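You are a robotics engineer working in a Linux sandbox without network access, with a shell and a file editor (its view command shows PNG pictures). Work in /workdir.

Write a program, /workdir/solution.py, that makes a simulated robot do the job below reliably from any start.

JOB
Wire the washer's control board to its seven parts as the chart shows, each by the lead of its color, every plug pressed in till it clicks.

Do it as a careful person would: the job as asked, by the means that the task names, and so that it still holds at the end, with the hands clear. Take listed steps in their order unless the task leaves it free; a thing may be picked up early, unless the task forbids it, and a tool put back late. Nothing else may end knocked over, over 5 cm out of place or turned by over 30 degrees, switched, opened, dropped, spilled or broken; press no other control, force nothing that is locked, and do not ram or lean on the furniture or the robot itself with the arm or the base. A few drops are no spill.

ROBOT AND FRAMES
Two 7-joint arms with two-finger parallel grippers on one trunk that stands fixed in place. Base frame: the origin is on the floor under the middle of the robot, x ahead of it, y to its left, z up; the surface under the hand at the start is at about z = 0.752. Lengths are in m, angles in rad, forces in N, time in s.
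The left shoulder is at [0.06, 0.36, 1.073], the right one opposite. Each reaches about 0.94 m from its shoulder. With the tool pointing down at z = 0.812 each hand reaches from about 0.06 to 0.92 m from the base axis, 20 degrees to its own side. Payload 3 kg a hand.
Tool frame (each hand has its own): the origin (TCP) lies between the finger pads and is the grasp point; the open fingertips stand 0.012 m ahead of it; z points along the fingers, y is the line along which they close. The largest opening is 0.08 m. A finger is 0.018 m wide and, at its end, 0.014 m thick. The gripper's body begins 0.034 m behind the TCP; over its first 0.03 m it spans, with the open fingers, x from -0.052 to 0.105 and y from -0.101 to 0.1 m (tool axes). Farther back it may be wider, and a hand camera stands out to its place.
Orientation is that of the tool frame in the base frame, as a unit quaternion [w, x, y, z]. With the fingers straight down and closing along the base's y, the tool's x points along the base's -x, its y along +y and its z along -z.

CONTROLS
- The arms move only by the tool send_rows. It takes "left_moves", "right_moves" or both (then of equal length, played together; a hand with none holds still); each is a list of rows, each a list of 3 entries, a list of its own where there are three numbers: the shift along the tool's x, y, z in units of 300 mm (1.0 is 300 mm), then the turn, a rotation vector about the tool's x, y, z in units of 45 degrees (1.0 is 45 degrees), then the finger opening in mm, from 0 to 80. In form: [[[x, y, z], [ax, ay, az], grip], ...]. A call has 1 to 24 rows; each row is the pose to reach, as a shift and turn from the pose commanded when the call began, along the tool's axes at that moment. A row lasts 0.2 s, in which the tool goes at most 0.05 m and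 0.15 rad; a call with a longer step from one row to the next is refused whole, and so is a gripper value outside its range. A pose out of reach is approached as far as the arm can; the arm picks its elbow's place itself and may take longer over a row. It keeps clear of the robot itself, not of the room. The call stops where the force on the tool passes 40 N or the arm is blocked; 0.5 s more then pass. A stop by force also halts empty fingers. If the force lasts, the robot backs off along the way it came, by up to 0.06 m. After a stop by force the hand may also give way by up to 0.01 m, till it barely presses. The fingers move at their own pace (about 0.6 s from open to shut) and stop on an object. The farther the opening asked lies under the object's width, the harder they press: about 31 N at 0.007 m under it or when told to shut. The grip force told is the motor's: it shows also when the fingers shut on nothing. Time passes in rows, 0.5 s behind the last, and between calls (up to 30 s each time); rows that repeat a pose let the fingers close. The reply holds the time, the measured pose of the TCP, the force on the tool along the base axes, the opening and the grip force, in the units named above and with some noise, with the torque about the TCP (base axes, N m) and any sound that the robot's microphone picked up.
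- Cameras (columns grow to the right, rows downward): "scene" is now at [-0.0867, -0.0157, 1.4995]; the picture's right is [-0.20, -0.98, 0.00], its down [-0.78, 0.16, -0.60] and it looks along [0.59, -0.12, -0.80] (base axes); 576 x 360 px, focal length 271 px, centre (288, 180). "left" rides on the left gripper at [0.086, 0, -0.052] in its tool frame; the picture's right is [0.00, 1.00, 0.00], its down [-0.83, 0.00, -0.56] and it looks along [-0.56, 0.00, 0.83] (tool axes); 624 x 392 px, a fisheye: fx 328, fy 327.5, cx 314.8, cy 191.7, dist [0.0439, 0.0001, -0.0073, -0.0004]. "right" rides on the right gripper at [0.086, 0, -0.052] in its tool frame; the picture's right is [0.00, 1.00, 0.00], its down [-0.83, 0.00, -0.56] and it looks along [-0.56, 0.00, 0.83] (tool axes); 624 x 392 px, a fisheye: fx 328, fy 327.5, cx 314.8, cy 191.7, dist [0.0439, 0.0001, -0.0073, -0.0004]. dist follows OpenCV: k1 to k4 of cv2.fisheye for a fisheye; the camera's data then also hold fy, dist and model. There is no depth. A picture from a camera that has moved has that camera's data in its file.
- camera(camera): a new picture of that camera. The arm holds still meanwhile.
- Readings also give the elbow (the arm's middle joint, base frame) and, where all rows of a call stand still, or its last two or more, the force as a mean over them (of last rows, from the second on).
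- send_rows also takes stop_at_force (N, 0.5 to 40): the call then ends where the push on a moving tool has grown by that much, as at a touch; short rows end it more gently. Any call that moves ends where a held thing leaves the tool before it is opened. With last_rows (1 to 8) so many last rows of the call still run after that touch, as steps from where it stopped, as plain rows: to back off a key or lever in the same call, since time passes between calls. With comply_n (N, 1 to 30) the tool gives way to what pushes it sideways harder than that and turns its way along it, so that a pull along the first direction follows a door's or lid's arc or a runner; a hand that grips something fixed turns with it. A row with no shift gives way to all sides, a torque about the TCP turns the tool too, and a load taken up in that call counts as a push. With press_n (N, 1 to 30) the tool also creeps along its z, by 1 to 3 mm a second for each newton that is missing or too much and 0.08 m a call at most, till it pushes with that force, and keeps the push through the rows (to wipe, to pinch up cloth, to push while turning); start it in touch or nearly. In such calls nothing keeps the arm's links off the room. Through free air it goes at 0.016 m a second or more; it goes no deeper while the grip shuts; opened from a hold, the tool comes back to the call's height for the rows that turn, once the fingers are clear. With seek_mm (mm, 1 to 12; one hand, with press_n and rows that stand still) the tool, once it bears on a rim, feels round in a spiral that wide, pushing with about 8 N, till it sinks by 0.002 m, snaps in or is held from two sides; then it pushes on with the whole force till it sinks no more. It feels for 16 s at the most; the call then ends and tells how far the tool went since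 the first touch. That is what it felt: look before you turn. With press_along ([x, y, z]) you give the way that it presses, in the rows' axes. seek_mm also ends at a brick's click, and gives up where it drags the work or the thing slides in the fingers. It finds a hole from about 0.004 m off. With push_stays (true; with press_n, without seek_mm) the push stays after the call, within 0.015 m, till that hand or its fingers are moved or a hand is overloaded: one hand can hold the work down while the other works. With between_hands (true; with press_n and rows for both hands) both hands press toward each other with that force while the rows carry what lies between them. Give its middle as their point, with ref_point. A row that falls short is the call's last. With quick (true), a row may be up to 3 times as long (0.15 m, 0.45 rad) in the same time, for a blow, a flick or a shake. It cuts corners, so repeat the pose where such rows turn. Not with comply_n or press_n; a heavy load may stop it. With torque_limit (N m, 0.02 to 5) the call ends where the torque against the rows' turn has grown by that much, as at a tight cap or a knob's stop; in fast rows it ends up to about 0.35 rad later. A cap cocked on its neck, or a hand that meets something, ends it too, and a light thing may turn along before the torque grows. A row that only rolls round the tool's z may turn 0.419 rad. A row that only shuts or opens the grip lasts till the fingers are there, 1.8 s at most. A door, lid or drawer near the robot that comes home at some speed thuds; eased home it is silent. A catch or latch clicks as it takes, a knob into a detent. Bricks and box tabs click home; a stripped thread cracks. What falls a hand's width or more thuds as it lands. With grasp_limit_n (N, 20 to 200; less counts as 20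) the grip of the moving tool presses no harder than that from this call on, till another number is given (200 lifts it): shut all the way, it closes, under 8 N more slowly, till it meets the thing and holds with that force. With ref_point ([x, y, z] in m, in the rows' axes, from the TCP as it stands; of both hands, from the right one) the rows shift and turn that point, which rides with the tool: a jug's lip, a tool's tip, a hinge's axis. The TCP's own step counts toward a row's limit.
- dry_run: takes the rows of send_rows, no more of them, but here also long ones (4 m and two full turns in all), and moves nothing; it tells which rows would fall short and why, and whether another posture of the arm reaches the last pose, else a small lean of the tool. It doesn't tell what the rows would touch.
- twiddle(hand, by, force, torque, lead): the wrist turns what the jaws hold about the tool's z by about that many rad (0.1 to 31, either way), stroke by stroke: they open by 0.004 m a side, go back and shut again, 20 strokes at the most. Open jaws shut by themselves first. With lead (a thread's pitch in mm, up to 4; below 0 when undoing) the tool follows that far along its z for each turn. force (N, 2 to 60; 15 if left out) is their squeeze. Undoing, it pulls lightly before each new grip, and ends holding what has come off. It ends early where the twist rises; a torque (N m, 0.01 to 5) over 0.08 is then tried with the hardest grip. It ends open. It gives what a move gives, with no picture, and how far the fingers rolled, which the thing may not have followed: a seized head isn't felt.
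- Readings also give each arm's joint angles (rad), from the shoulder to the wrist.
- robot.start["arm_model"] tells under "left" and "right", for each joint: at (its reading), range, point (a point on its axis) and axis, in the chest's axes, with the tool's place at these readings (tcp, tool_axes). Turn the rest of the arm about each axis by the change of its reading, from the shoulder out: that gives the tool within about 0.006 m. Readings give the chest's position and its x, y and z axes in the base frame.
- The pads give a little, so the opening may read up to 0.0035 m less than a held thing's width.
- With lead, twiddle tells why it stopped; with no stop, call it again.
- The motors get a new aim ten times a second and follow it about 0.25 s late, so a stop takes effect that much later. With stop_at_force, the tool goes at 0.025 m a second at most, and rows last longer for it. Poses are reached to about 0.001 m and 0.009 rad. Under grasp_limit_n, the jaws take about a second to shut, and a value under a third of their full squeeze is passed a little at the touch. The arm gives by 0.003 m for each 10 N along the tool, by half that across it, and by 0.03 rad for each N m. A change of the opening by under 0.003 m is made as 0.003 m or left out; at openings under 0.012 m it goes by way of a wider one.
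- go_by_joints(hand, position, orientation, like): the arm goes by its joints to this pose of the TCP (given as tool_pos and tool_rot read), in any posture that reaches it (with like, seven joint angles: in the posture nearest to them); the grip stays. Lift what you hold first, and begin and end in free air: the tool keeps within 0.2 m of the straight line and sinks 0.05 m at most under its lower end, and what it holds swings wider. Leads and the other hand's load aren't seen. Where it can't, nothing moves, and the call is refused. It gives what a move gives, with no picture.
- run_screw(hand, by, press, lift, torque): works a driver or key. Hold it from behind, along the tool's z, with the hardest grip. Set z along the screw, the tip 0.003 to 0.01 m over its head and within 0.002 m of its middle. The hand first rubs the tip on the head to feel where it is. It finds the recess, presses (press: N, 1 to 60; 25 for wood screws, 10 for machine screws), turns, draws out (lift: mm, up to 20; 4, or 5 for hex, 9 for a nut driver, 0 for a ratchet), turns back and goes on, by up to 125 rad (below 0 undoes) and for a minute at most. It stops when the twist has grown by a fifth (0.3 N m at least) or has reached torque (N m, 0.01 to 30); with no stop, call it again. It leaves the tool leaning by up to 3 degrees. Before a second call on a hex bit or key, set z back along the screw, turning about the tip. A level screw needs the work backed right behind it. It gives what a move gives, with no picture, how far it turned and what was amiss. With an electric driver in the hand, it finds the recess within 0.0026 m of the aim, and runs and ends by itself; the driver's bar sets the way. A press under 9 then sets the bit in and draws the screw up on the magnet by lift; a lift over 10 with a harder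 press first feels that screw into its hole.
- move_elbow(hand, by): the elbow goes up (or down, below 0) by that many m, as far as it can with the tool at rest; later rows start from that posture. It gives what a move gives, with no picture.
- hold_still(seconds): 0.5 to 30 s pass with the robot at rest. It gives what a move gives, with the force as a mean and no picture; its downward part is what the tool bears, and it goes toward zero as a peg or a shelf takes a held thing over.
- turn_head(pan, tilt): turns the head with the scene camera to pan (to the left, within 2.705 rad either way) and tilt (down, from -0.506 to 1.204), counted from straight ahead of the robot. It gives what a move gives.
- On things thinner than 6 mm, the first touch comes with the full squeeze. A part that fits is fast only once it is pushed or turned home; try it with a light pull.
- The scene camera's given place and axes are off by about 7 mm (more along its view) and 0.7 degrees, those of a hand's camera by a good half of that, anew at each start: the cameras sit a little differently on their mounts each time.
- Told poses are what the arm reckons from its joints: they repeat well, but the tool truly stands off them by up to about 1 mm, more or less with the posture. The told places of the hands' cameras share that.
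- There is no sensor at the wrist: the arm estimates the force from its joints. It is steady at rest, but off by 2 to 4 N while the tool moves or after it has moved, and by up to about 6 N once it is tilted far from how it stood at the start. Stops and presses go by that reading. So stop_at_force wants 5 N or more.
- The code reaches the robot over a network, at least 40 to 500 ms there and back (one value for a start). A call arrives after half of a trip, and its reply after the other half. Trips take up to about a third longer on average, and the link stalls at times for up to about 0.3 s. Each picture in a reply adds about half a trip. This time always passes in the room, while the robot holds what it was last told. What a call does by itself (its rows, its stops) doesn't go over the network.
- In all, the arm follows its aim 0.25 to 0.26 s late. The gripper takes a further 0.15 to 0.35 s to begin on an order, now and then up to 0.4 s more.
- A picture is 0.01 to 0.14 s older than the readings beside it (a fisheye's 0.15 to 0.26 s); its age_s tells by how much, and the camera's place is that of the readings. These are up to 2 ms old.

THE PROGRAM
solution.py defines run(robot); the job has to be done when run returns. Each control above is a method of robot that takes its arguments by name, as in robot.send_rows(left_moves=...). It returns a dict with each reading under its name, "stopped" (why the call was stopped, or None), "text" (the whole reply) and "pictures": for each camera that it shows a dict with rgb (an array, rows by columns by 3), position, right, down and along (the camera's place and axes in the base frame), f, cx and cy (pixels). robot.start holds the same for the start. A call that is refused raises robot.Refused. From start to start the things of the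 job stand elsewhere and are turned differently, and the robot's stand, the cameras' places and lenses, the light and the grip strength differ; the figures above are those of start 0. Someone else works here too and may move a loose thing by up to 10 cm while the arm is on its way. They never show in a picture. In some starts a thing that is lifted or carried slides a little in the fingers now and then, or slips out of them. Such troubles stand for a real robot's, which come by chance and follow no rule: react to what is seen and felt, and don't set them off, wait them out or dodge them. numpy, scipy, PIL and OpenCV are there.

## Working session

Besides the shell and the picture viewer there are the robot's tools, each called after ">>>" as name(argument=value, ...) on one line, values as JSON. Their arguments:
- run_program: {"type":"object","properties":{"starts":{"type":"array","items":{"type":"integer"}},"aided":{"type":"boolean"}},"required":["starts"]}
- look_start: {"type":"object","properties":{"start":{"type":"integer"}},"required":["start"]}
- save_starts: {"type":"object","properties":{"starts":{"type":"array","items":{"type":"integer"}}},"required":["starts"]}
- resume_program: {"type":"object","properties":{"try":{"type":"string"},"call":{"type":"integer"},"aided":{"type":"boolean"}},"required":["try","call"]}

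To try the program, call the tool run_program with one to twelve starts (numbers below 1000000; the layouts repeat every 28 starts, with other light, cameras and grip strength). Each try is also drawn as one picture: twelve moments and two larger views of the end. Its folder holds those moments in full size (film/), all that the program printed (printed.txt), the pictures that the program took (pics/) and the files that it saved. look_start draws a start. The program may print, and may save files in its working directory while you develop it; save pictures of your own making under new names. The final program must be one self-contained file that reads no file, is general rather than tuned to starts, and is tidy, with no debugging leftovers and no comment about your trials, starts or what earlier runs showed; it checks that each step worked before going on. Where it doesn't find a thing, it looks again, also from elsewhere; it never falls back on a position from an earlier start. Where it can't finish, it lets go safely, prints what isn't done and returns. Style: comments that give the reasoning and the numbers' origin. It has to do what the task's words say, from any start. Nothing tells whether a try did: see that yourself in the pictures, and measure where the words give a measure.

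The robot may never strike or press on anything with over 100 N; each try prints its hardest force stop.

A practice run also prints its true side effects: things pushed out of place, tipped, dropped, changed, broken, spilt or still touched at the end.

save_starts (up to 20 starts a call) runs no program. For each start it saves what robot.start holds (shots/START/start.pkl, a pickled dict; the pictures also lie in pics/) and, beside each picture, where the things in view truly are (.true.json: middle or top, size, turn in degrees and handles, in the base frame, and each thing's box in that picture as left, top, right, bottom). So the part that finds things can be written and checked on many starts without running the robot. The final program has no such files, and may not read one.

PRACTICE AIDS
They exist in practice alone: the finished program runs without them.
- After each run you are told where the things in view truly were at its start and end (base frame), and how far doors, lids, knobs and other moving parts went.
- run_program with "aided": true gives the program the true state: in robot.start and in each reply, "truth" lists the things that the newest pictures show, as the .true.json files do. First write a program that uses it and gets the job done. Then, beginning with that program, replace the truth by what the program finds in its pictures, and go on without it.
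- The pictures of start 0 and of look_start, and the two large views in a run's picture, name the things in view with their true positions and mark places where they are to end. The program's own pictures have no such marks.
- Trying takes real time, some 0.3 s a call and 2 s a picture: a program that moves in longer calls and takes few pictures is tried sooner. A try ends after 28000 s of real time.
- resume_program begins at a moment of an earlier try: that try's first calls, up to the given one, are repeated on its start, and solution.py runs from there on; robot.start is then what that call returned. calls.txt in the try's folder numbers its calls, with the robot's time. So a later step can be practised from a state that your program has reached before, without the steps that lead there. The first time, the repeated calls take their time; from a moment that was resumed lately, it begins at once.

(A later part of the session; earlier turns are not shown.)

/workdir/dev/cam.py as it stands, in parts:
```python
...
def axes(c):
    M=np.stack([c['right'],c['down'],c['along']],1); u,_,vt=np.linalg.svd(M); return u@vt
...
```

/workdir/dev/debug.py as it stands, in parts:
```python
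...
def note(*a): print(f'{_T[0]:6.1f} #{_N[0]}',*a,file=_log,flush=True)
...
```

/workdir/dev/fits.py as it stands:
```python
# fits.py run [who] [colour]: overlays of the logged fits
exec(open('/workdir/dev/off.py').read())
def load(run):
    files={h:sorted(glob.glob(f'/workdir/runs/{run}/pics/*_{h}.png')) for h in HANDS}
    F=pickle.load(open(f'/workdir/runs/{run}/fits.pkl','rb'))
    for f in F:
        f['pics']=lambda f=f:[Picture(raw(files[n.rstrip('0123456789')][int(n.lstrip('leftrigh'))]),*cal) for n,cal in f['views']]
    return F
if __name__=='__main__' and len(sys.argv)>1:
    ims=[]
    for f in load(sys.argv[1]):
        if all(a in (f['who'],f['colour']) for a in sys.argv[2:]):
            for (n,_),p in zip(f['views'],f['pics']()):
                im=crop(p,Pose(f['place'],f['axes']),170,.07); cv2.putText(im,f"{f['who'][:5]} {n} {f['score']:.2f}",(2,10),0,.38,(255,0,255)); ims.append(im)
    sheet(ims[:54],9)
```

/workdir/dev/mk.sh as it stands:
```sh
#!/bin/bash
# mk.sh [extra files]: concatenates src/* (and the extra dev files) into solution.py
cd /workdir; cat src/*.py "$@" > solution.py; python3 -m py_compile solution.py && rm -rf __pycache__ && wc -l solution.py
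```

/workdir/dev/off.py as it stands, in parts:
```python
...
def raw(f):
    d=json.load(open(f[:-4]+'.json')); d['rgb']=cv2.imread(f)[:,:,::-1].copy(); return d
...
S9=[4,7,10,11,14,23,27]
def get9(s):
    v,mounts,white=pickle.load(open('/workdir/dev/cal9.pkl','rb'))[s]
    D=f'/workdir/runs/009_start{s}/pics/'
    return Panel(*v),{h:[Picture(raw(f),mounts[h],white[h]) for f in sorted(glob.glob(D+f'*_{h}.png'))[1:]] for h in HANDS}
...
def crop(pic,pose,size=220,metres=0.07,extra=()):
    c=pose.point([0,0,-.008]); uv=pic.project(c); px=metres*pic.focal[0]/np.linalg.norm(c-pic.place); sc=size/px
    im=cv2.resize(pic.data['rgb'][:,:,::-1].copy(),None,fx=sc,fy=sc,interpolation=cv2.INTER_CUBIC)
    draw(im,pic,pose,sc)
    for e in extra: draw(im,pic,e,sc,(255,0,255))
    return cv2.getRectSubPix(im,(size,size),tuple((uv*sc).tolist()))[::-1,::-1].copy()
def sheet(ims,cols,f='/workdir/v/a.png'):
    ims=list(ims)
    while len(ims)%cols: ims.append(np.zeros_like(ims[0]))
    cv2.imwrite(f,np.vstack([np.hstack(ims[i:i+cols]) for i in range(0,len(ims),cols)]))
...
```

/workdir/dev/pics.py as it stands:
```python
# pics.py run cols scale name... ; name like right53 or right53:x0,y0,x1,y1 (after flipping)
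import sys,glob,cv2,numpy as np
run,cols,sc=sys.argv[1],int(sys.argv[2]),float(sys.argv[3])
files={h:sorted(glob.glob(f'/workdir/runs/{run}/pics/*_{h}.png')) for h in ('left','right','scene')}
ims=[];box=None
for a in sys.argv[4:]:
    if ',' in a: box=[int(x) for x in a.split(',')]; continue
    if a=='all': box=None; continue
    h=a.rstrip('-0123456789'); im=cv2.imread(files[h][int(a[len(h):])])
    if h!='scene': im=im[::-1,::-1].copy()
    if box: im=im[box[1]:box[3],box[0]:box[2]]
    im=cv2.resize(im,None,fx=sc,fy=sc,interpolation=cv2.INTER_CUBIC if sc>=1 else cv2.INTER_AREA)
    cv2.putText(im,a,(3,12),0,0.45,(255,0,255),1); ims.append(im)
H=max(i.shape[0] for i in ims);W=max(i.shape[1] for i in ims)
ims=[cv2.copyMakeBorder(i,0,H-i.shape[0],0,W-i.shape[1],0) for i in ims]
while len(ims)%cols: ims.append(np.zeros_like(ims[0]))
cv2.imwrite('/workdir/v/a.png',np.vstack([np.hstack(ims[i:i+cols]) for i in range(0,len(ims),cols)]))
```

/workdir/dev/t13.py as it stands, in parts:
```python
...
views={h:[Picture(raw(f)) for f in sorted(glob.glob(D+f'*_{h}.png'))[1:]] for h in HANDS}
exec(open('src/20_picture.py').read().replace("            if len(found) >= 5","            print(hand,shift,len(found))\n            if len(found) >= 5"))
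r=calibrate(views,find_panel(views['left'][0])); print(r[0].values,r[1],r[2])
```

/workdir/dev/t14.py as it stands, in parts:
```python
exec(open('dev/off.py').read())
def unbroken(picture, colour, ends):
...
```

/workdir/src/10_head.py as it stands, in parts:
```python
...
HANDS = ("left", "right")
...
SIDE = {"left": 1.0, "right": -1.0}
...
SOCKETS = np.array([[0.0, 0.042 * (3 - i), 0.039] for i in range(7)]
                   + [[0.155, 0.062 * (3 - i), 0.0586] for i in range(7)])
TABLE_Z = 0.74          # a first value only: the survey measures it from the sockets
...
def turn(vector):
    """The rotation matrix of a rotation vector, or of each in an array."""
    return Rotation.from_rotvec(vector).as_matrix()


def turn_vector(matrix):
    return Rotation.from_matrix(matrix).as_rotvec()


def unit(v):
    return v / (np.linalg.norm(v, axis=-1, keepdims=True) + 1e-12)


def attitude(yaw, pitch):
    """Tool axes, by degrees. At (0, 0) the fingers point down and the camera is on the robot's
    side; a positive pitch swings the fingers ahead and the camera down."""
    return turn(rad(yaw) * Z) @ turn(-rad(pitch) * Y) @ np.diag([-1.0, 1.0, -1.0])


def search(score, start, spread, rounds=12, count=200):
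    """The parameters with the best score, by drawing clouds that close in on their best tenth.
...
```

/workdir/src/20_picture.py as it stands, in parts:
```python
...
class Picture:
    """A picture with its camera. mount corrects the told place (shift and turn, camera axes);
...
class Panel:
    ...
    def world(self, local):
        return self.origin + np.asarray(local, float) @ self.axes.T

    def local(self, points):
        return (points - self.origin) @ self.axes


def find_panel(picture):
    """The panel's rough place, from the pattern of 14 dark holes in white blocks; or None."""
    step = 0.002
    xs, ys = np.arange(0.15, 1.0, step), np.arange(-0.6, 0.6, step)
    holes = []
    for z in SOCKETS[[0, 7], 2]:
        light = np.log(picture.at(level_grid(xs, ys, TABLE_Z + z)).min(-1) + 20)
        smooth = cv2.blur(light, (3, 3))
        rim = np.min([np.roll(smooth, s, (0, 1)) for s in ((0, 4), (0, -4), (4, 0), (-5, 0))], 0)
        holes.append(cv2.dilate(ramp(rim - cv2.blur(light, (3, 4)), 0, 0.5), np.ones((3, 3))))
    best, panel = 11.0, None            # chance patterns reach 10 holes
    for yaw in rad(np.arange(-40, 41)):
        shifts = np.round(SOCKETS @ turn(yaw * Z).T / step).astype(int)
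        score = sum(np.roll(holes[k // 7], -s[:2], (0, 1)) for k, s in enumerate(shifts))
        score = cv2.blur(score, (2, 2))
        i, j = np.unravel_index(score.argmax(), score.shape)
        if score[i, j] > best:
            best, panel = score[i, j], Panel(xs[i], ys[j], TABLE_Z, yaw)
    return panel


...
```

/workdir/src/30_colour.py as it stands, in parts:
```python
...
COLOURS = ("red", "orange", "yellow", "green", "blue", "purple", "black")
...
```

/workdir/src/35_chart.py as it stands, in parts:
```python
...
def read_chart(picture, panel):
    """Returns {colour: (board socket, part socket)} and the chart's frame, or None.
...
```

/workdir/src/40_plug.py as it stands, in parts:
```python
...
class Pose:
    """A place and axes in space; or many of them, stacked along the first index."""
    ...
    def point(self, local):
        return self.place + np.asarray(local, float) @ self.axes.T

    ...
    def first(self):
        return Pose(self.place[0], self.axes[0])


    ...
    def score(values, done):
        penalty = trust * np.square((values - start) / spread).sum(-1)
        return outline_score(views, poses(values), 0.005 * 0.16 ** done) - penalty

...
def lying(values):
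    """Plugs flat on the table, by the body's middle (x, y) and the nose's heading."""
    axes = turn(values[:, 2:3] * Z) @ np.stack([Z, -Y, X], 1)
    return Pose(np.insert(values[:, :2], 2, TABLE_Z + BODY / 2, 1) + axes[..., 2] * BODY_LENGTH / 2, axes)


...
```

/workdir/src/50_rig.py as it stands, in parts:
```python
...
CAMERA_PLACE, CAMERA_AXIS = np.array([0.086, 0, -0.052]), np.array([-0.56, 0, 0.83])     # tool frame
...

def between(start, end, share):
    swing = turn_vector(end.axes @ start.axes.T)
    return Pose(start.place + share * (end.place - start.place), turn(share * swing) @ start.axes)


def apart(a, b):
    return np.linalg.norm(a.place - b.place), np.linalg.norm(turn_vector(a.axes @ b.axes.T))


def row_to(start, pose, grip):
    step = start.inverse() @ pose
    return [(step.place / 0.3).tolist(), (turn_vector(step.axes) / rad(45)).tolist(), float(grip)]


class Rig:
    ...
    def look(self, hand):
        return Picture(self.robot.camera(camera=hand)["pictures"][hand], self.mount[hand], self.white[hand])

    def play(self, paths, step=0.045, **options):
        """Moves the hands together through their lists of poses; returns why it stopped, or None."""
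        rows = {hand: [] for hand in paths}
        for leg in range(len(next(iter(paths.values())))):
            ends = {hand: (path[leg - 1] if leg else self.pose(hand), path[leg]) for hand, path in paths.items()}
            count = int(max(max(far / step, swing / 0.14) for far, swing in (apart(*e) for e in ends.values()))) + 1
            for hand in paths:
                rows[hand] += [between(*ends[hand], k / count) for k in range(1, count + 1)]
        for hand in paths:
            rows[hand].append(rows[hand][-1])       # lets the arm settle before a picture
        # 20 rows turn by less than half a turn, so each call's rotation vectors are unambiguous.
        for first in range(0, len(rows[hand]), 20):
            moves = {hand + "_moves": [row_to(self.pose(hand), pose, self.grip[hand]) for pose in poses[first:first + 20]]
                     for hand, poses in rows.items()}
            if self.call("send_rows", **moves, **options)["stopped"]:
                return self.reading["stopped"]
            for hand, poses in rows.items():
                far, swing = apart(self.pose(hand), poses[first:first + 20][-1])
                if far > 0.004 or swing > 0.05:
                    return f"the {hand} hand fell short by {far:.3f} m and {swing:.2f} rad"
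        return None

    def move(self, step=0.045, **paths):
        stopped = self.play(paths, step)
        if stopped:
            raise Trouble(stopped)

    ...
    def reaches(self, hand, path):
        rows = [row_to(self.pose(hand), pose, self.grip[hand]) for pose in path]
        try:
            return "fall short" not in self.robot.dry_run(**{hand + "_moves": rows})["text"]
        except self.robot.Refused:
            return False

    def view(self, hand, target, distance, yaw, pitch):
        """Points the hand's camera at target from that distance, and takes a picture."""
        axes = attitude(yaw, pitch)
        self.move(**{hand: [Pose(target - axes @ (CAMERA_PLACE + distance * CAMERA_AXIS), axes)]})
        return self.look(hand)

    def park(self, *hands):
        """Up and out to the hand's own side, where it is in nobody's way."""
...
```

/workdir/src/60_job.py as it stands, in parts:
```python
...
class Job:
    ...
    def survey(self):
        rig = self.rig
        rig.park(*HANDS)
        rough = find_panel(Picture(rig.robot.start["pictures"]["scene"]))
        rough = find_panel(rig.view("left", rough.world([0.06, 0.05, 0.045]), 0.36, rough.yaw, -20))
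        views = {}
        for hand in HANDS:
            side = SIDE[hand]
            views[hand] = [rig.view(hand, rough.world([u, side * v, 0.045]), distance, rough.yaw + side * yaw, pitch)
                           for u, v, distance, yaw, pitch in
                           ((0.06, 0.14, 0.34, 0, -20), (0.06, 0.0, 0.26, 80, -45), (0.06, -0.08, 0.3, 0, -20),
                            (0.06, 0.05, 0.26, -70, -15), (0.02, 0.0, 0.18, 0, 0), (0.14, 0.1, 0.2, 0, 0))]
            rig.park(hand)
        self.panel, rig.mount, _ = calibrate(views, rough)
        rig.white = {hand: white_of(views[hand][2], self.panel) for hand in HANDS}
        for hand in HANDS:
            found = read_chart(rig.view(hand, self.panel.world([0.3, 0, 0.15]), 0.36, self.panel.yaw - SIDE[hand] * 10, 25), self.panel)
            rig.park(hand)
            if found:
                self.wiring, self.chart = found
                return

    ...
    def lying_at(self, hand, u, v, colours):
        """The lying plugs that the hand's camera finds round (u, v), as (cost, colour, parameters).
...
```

```bash
cd /workdir && cat > dev/t16.py <<'EOF'
exec(open('dev/off.py').read())
def rep(s,panel,ch):
    o=panel.local(ch.origin); cl=[ch.local(panel.world([.26,SOCKETS[k,1]+d,0]))[0] for k in (7,13) for d in(-.03,.03)]
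    print(s,panel.values[:2].round(3),'chart u,v',o[:2].round(3),'yaw',round(ch.yaw,1),'clear',round(.02-max(cl),3))
for s in S9:
    panel,pics=get9(s); r=read_chart(pics['left'][5],panel); rep(s,panel,r[1])
import re
for s in (0,2,3,4,5,6):
    v=eval(re.search(r'array\((\[.*?\])',open(f'runs/014_start{s}/log.txt').read()).group(1)); panel=Panel(*v)
    F=pickle.load(open(f'runs/014_start{s}/fits.pkl','rb')); cal=F[0]['views'][0][1]
    f=sorted(glob.glob(f'runs/014_start{s}/pics/*_left.png'))[8]
    r=read_chart(Picture(raw(f),*cal),panel); rep(s,panel,r[1])
ims=[]
for s in range(28):
    p=Picture(raw(f'shots/{s}/pics/000_scene.png')); pa=find_panel(p)
    print(s,pa and pa.values[:2].round(3),end='; ')
EOF
python3 dev/t16.py; python3 dev/pics.py 014_start1 1 1 scene0
```

```text
4 [0.355 0.05 ] chart u,v [ 0.33  -0.012] yaw 0.9 clear 0.086
7 [ 0.605 -0.   ] chart u,v [ 0.328 -0.068] yaw -14.9 clear 0.047
10 [0.406 0.   ] chart u,v [0.331 0.038] yaw -3.6 clear 0.077
11 [ 0.555 -0.101] chart u,v [0.301 0.081] yaw -3.7 clear 0.04
14 [ 0.405 -0.1  ] chart u,v [0.315 0.014] yaw 1.7 clear 0.069
23 [ 0.405 -0.05 ] chart u,v [0.355 0.007] yaw -0.8 clear 0.111
27 [ 0.406 -0.15 ] chart u,v [0.374 0.04 ] yaw 3.6 clear 0.124
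0 [ 0.455 -0.1  ] chart u,v [ 0.325 -0.112] yaw -16.4 clear 0.053
2 [ 0.505 -0.05 ] chart u,v [ 0.365 -0.128] yaw -0.9 clear 0.123
3 [ 0.405 -0.05 ] chart u,v [ 0.352 -0.026] yaw -0.2 clear 0.111
4 [0.355 0.05 ] chart u,v [ 0.327 -0.015] yaw 1.0 clear 0.083
5 [0.456 0.   ] chart u,v [ 0.361 -0.116] yaw 7.0 clear 0.079
6 [0.455 0.   ] chart u,v [ 0.343 -0.065] yaw 15.6 clear 0.025
0 [ 0.482 -0.094]; 1 None; 2 [ 0.512 -0.04 ]; 3 [ 0.408 -0.046]; 4 [0.36  0.052]; 5 [ 0.452 -0.006]; 6 [ 0.44 -0.01]; 7 [0.626 0.012]; 8 [ 0.56 -0.06]; 9 [ 0.506 -0.098]; 10 [0.424 0.006]; 11 [ 0.55  -0.094]; 12 [ 0.566 -0.09 ]; 13 [ 0.506 -0.1  ]; 14 [ 0.398 -0.092]; 15 [ 0.554 -0.042]; 16 [ 0.508 -0.106]; 17 [ 0.47  -0.096]; 18 [ 0.464 -0.102]; 19 [ 0.494 -0.094]; 20 [ 0.418 -0.006]; 21 None; 22 None; 23 [ 0.414 -0.052]; 24 [ 0.402 -0.144]; 25 [0.456 0.008]; 26 None; 27 [ 0.392 -0.148]; 
```

View /workdir/v/a.png

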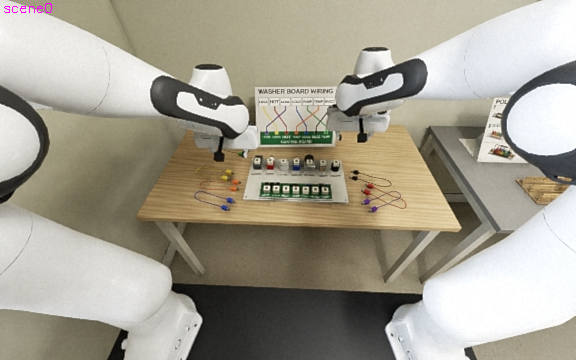

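```bash
cd /workdir && cat > dev/t17.py <<'EOF'
exec(open('dev/fits.py').read().split("if __name__")[0])
ims=[]
for f in load('014_start4'):
    if f['views'][0][0] in('left15','left27','left37','left23'):
        for (n,_),p in zip(f['views'],f['pics']()):
            im=crop(p,Pose(f['place'],f['axes']),300,.06); cv2.putText(im,f"{n} {f['score']:.2f}",(2,10),0,.38,(255,0,255)); ims.append(im)
sheet(ims,4)
EOF
python3 dev/t17.py; for s in 0 2 3 5 6; do grep -A3 " straighten " runs/014_start$s/log.txt | grep -v TROUBLE| grep -E "straighten|shut" | awk '/straighten/{printf "\n%s %s %s", $4,$5,$NF; n=0} /shut/{if(n++==0) printf " %s", $5}' | tr '\n' ';'; echo; done
```

```text
;left orange ] 10.9;right orange 0.9985] 10.9;left blue ] 10.9;right blue 0.9985] 10.9;left green ] 10.9;right green 0.9985] 10.9
;left yellow ] 10.9;right yellow 1.0181] 13.4;left orange ] 10.9;right orange 0.9985] 13.4;left blue ] 10.9;right blue 0.9985] 14.8;right blue 0.9985] 10.9;left green ] 10.9;right green 0.9985] 10.9;right red ] 10.9;left red 0.9985] 10.9;right black ] 10.9;left black 1.0181] 12.3
;left orange ] 11.1;right orange 0.9975] 15.0;right orange 0.9975] 15.0;right orange 0.9975] 15.0;right orange 0.9975] 15.0;right orange 0.9975] 15.0;right orange 0.9975] 15.0;right orange 0.9975] 11.1;left green ] 10.8;right green 0.9975] 15.0;right green 0.9975] 15.0;right green 0.9975] 15.0;right green 0.9975] 15.0;right green 0.9975] 11.1;left blue ] 10.8;right blue 0.9975] 15.0;right blue 0.9975] 15.0;right blue 0.9975] 11.1;right red 1.28] 10.8;left red 0.9975] 11.1;right purple 1.28] 11.1;left purple 0.9975] 11.1;right black 1.28] 11.1;left black 1.0171] 12.0
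;left orange ] 10.9;right orange 0.9991] 10.9;left yellow ] 10.9;right yellow 1.0187] 10.9;left blue ] 10.9;right blue 1.0187] 13.1;left green ] 10.9;right green 0.9991] 13.4
;left orange ] 11.0;right orange 0.9979] 11.0;left yellow ] 11.0;right yellow 1.0175] 14.8;right yellow 1.0175] 14.4;left blue ] 11.0;right blue 1.0175] 11.0;left green ] 11.0;right green 0.9979] 14.8;right green 0.9979] 11.0
```

View /workdir/v/a.png

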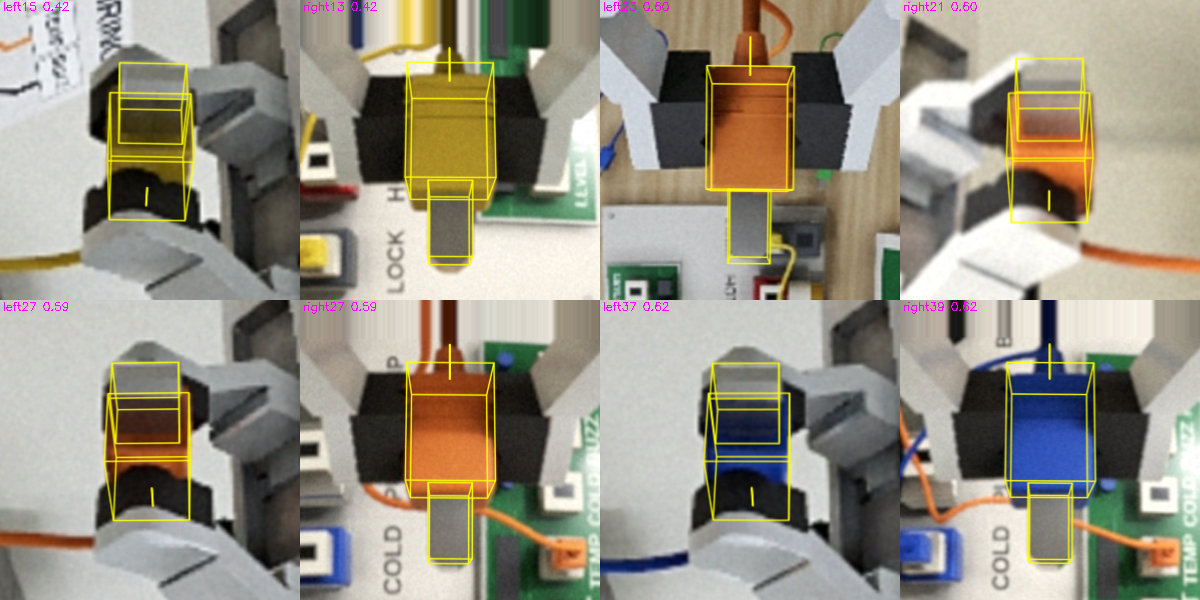

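```bash
cd /workdir && grep -E "lying|take|catch" runs/014_start0/log.txt | head -8 | cut -c1-420; grep -E "lying|  take" runs/014_start3/log.txt | head -3 | cut -c1-420; python3 dev/pics.py 014_start0 3 1.0 130,0,540,300 left9 left10 right8 right9 right10 right11 && cp v/a.png v/b.png && python3 dev/pics.py 014_start3 3 1.0 130,0,540,300 left9 left10 right9 && python3 -c "
import cv2,numpy as np
a=cv2.imread('v/a.png');b=cv2.imread('v/b.png');cv2.imwrite('v/a.png',np.vstack([b,a]))"
```

```text
  71.2 #34 lying ('left', 0.08, 0.33) [(-1.0, 'orange', [0.465, 0.234, 4.412]), (-1.0, 'yellow', [0.584, 0.221, 4.932]), (-1.0, 'blue', [0.402, 0.199, 4.997]), (-1.0, 'blue', [0.362, 0.187, 5.009]), (-0.3, 'green', [0.659, 0.206, 4.218]), (-0.3, 'green', [0.695, 0.185, 4.209]), (-0.02, 'yellow', [0.545, 0.211, 4.922]), (0.46, 'orange', [0.504, 0.213, 4.286])]
  71.2 #35 take left orange [0.465  0.2338 4.4125]
  82.1 #37    fit take ['left10'] 0.74 start [0.465  0.2338 4.4125] -> [0.4651 0.2342 4.3952]
 118.1 #56 catch right orange
 127.9 #61    fit catch ['right9', 'right10'] 0.82 start [0.496  0.2106 0.9453 0.     0.     0.    ] -> [ 0.4973  0.2116  0.9489 -0.6963  0.0695  0.0389]
 127.9 #61    fit catch ['right9', 'right10'] 0.82 start [0.496  0.2106 0.9453 0.7854 0.     0.    ] -> [0.4973 0.2116 0.949  0.8768 0.0707 0.0399]
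 131.3 #63    fit catch ['right9', 'right10', 'right11'] 0.82 start [0.4973 0.2116 0.949  0.8768 0.0707 0.0399] -> [0.4975 0.2114 0.9492 0.8486 0.0766 0.0259]
 229.1 #106 lying ('left', 0.08, 0.33) [(-1.0, 'blue', [0.402, 0.199, 4.997]), (-1.0, 'blue', [0.362, 0.187, 5.002]), (0.0, 'green', [0.66, 0.206, 4.215]), (0.0, 'green', [0.696, 0.185, 4.208])]
  52.8 #34 lying ('left', 0.08, 0.33) [(-1.0, 'orange', [0.399, 0.258, 4.588]), (-1.0, 'orange', [0.44, 0.251, 4.502]), (-1.0, 'blue', [0.332, 0.246, 5.007]), (-1.0, 'blue', [0.293, 0.234, 5.02]), (0.0, 'green', [0.609, 0.258, 5.072]), (0.0, 'green', [0.571, 0.244, 5.006]), (0.44, 'yellow', [0.522, 0.255, 4.721]), (0.44, 'yellow', [0.485, 0.25, 4.718])]
 233.6 #160 lying ('left', 0.08, 0.33) [(-1.0, 'blue', [0.332, 0.247, 5.009]), (-1.0, 'blue', [0.293, 0.234, 5.015]), (0.0, 'green', [0.571, 0.243, 5.041]), (0.0, 'green', [0.608, 0.258, 5.066]), (0.36, 'yellow', [0.522, 0.256, 4.748]), (0.41, 'yellow', [0.484, 0.25, 4.707])]
 438.1 #284 lying ('left', 0.08, 0.33) [(-1.0, 'blue', [0.292, 0.234, 5.006]), (-1.0, 'blue', [0.332, 0.246, 5.002]), (1.0, 'yellow', [0.5, 0.248, 3.618]), (1.0, 'yellow', [0.519, 0.234, 3.854])]
```

View /workdir/v/a.png

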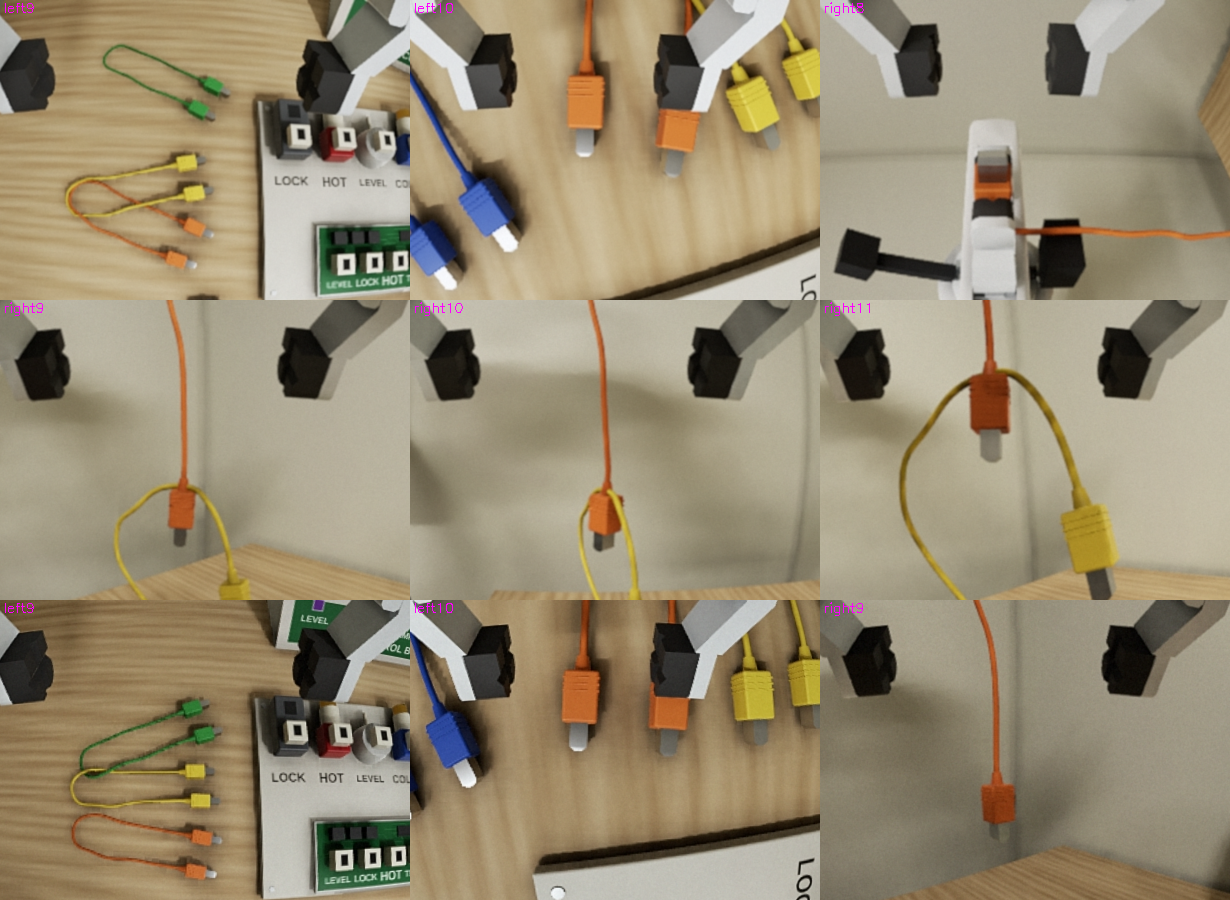

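```bash
cd /workdir && python3 - <<'EOF'
import re
p='src/20_picture.py'; s=open(p).read()
s=s.replace('''def find_panel(picture):
    """The panel's rough place, from the pattern of 14 dark holes in white blocks; or None."""''','''def find_panel(picture):
    """The panel's rough place, from the pattern of 14 dark holes in white blocks, and how many
    holes' worth of that pattern were seen there."""''')
s=s.replace('''    best, panel = 11.0, None            # chance patterns reach 10 holes
''','''    best, panel = -1.0, None
''')
s=s.replace('''            best, panel = score[i, j], Panel(xs[i], ys[j], TABLE_Z, yaw)
    return panel''','''            best, panel = score[i, j], Panel(xs[i], ys[j], TABLE_Z, yaw)
    return panel, best''')
open(p,'w').write(s)

p='src/50_rig.py'; s=open(p).read()
a=s.index('def between('); b=s.index('def apart(')
s=s[:a]+'''def between(hand, start, end, shares):
    """Poses on the way from start to end. Lean and roll go evenly, the roll counted from the
    middle of the last joint's range, so that the hand turns the way round that it can."""
    middle, ends = attitude(-SIDE[hand] * 45, 0), []
    for pose in (start, end):
        along = middle.T @ pose.axes[:, 2]
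        lean = unit(np.cross(Z, along)) * np.arccos(np.clip(along[2], -1, 1))
        ends.append(np.r_[pose.place, lean, turn_vector(turn(-lean) @ middle.T @ pose.axes)[2]])
    values = ends[0] + np.outer(shares, ends[1] - ends[0])
    return [Pose(v[:3], middle @ turn(v[3:6]) @ turn(v[6] * Z)) for v in values]


'''+s[b:]
s=s.replace('''            count = int(max(max(far / step, swing / 0.14) for far, swing in (apart(*e) for e in ends.values()))) + 1
            for hand in paths:
                rows[hand] += [between(*ends[hand], k / count) for k in range(1, count + 1)]
''','''            eighths = [between(hand, *ends[hand], np.linspace(0, 1, 9)) for hand in paths]
            far, swing = 8 * np.max([apart(*pair) for way in eighths for pair in zip(way, way[1:])], 0)
            count = int(max(far / step, swing / 0.14)) + 1      # a row may turn by 0.15 rad
            for hand in paths:
                rows[hand] += between(hand, *ends[hand], np.arange(1, count + 1) / count)
''')
s=s.replace('''                if far > 0.004 or swing > 0.05:
                    return f"the {hand} hand fell short by {far:.3f} m and {swing:.2f} rad"
''','''                # The arm cuts a corner by up to a third of a row.
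                if far > 0.003 + step / 3 or swing > 0.1:
                    return f"the {hand} hand fell short by {far:.3f} m and {swing:.2f} rad"
''')
s=s.replace('''        rows = [row_to(self.pose(hand), pose, self.grip[hand]) for pose in path]
''','''        now = self.pose(hand)
        rows = [row_to(now, pose, self.grip[hand])
                for leg in zip([now] + path, path) for pose in between(hand, *leg, [1 / 3, 2 / 3, 1])]
''')
s=s.replace('''        self.move(**{hand: [Pose(target - axes @ (CAMERA_PLACE + distance * CAMERA_AXIS), axes)]})
        return self.look(hand)''','''        # A view that falls short serves as well, since the picture tells its camera's place.
        self.play({hand: [Pose(target - axes @ (CAMERA_PLACE + distance * CAMERA_AXIS), axes)]})
        return self.look(hand)''')
open(p,'w').write(s)

p='src/60_job.py'; s=open(p).read()
s=s.replace('''        rough = find_panel(Picture(rig.robot.start["pictures"]["scene"]))
        rough = find_panel(rig.view("left", rough.world([0.06, 0.05, 0.045]), 0.36, rough.yaw, -20))
''','''        guess, _ = find_panel(Picture(rig.robot.camera(camera="scene")["pictures"]["scene"]))
        for target in [guess.world([0.06, 0.05, 0.045])] + [[x, y, TABLE_Z + 0.045] for x in (0.5, 0.7) for y in (0, 0.2, -0.2)]:
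            rough, holes = find_panel(rig.view("left", np.array(target), 0.36, 0, -20))
            note('holes',holes)
            if holes > 11:                  # chance patterns reach 10 holes
                break
''')
open(p,'w').write(s)
EOF
cat > dev/e8.py <<'EOF'
def run(robot):
    job=Job(robot); job.survey(); rig=job.rig
    out=dict(panel=job.panel.values,chart=job.chart.values,wiring=job.wiring,mount=rig.mount,white=rig.white,views=[])
    for hand in HANDS:
        ch=job.lying_at(hand,0.08,SIDE[hand]*0.33,COLOURS); out['views'].append((hand,'all',_K[hand],ch))
        for c in COLOURS:
            ends=[v for _,n,v in ch if n==c]
            if not ends: continue
            t=np.mean([lying(v[None]).first().point([0,0,-.085]) for v in ends],0)
            p=rig.view(hand,t,0.22,job.panel.yaw,-25); out['views'].append((hand,c,_K[hand],ends))
        rig.park(hand)
    _pickle.dump(out,open('survey.pkl','wb'))
EOF
dev/mk.sh dev/debug.py dev/e8.py; nproc
```

```text
982 solution.py
2
```

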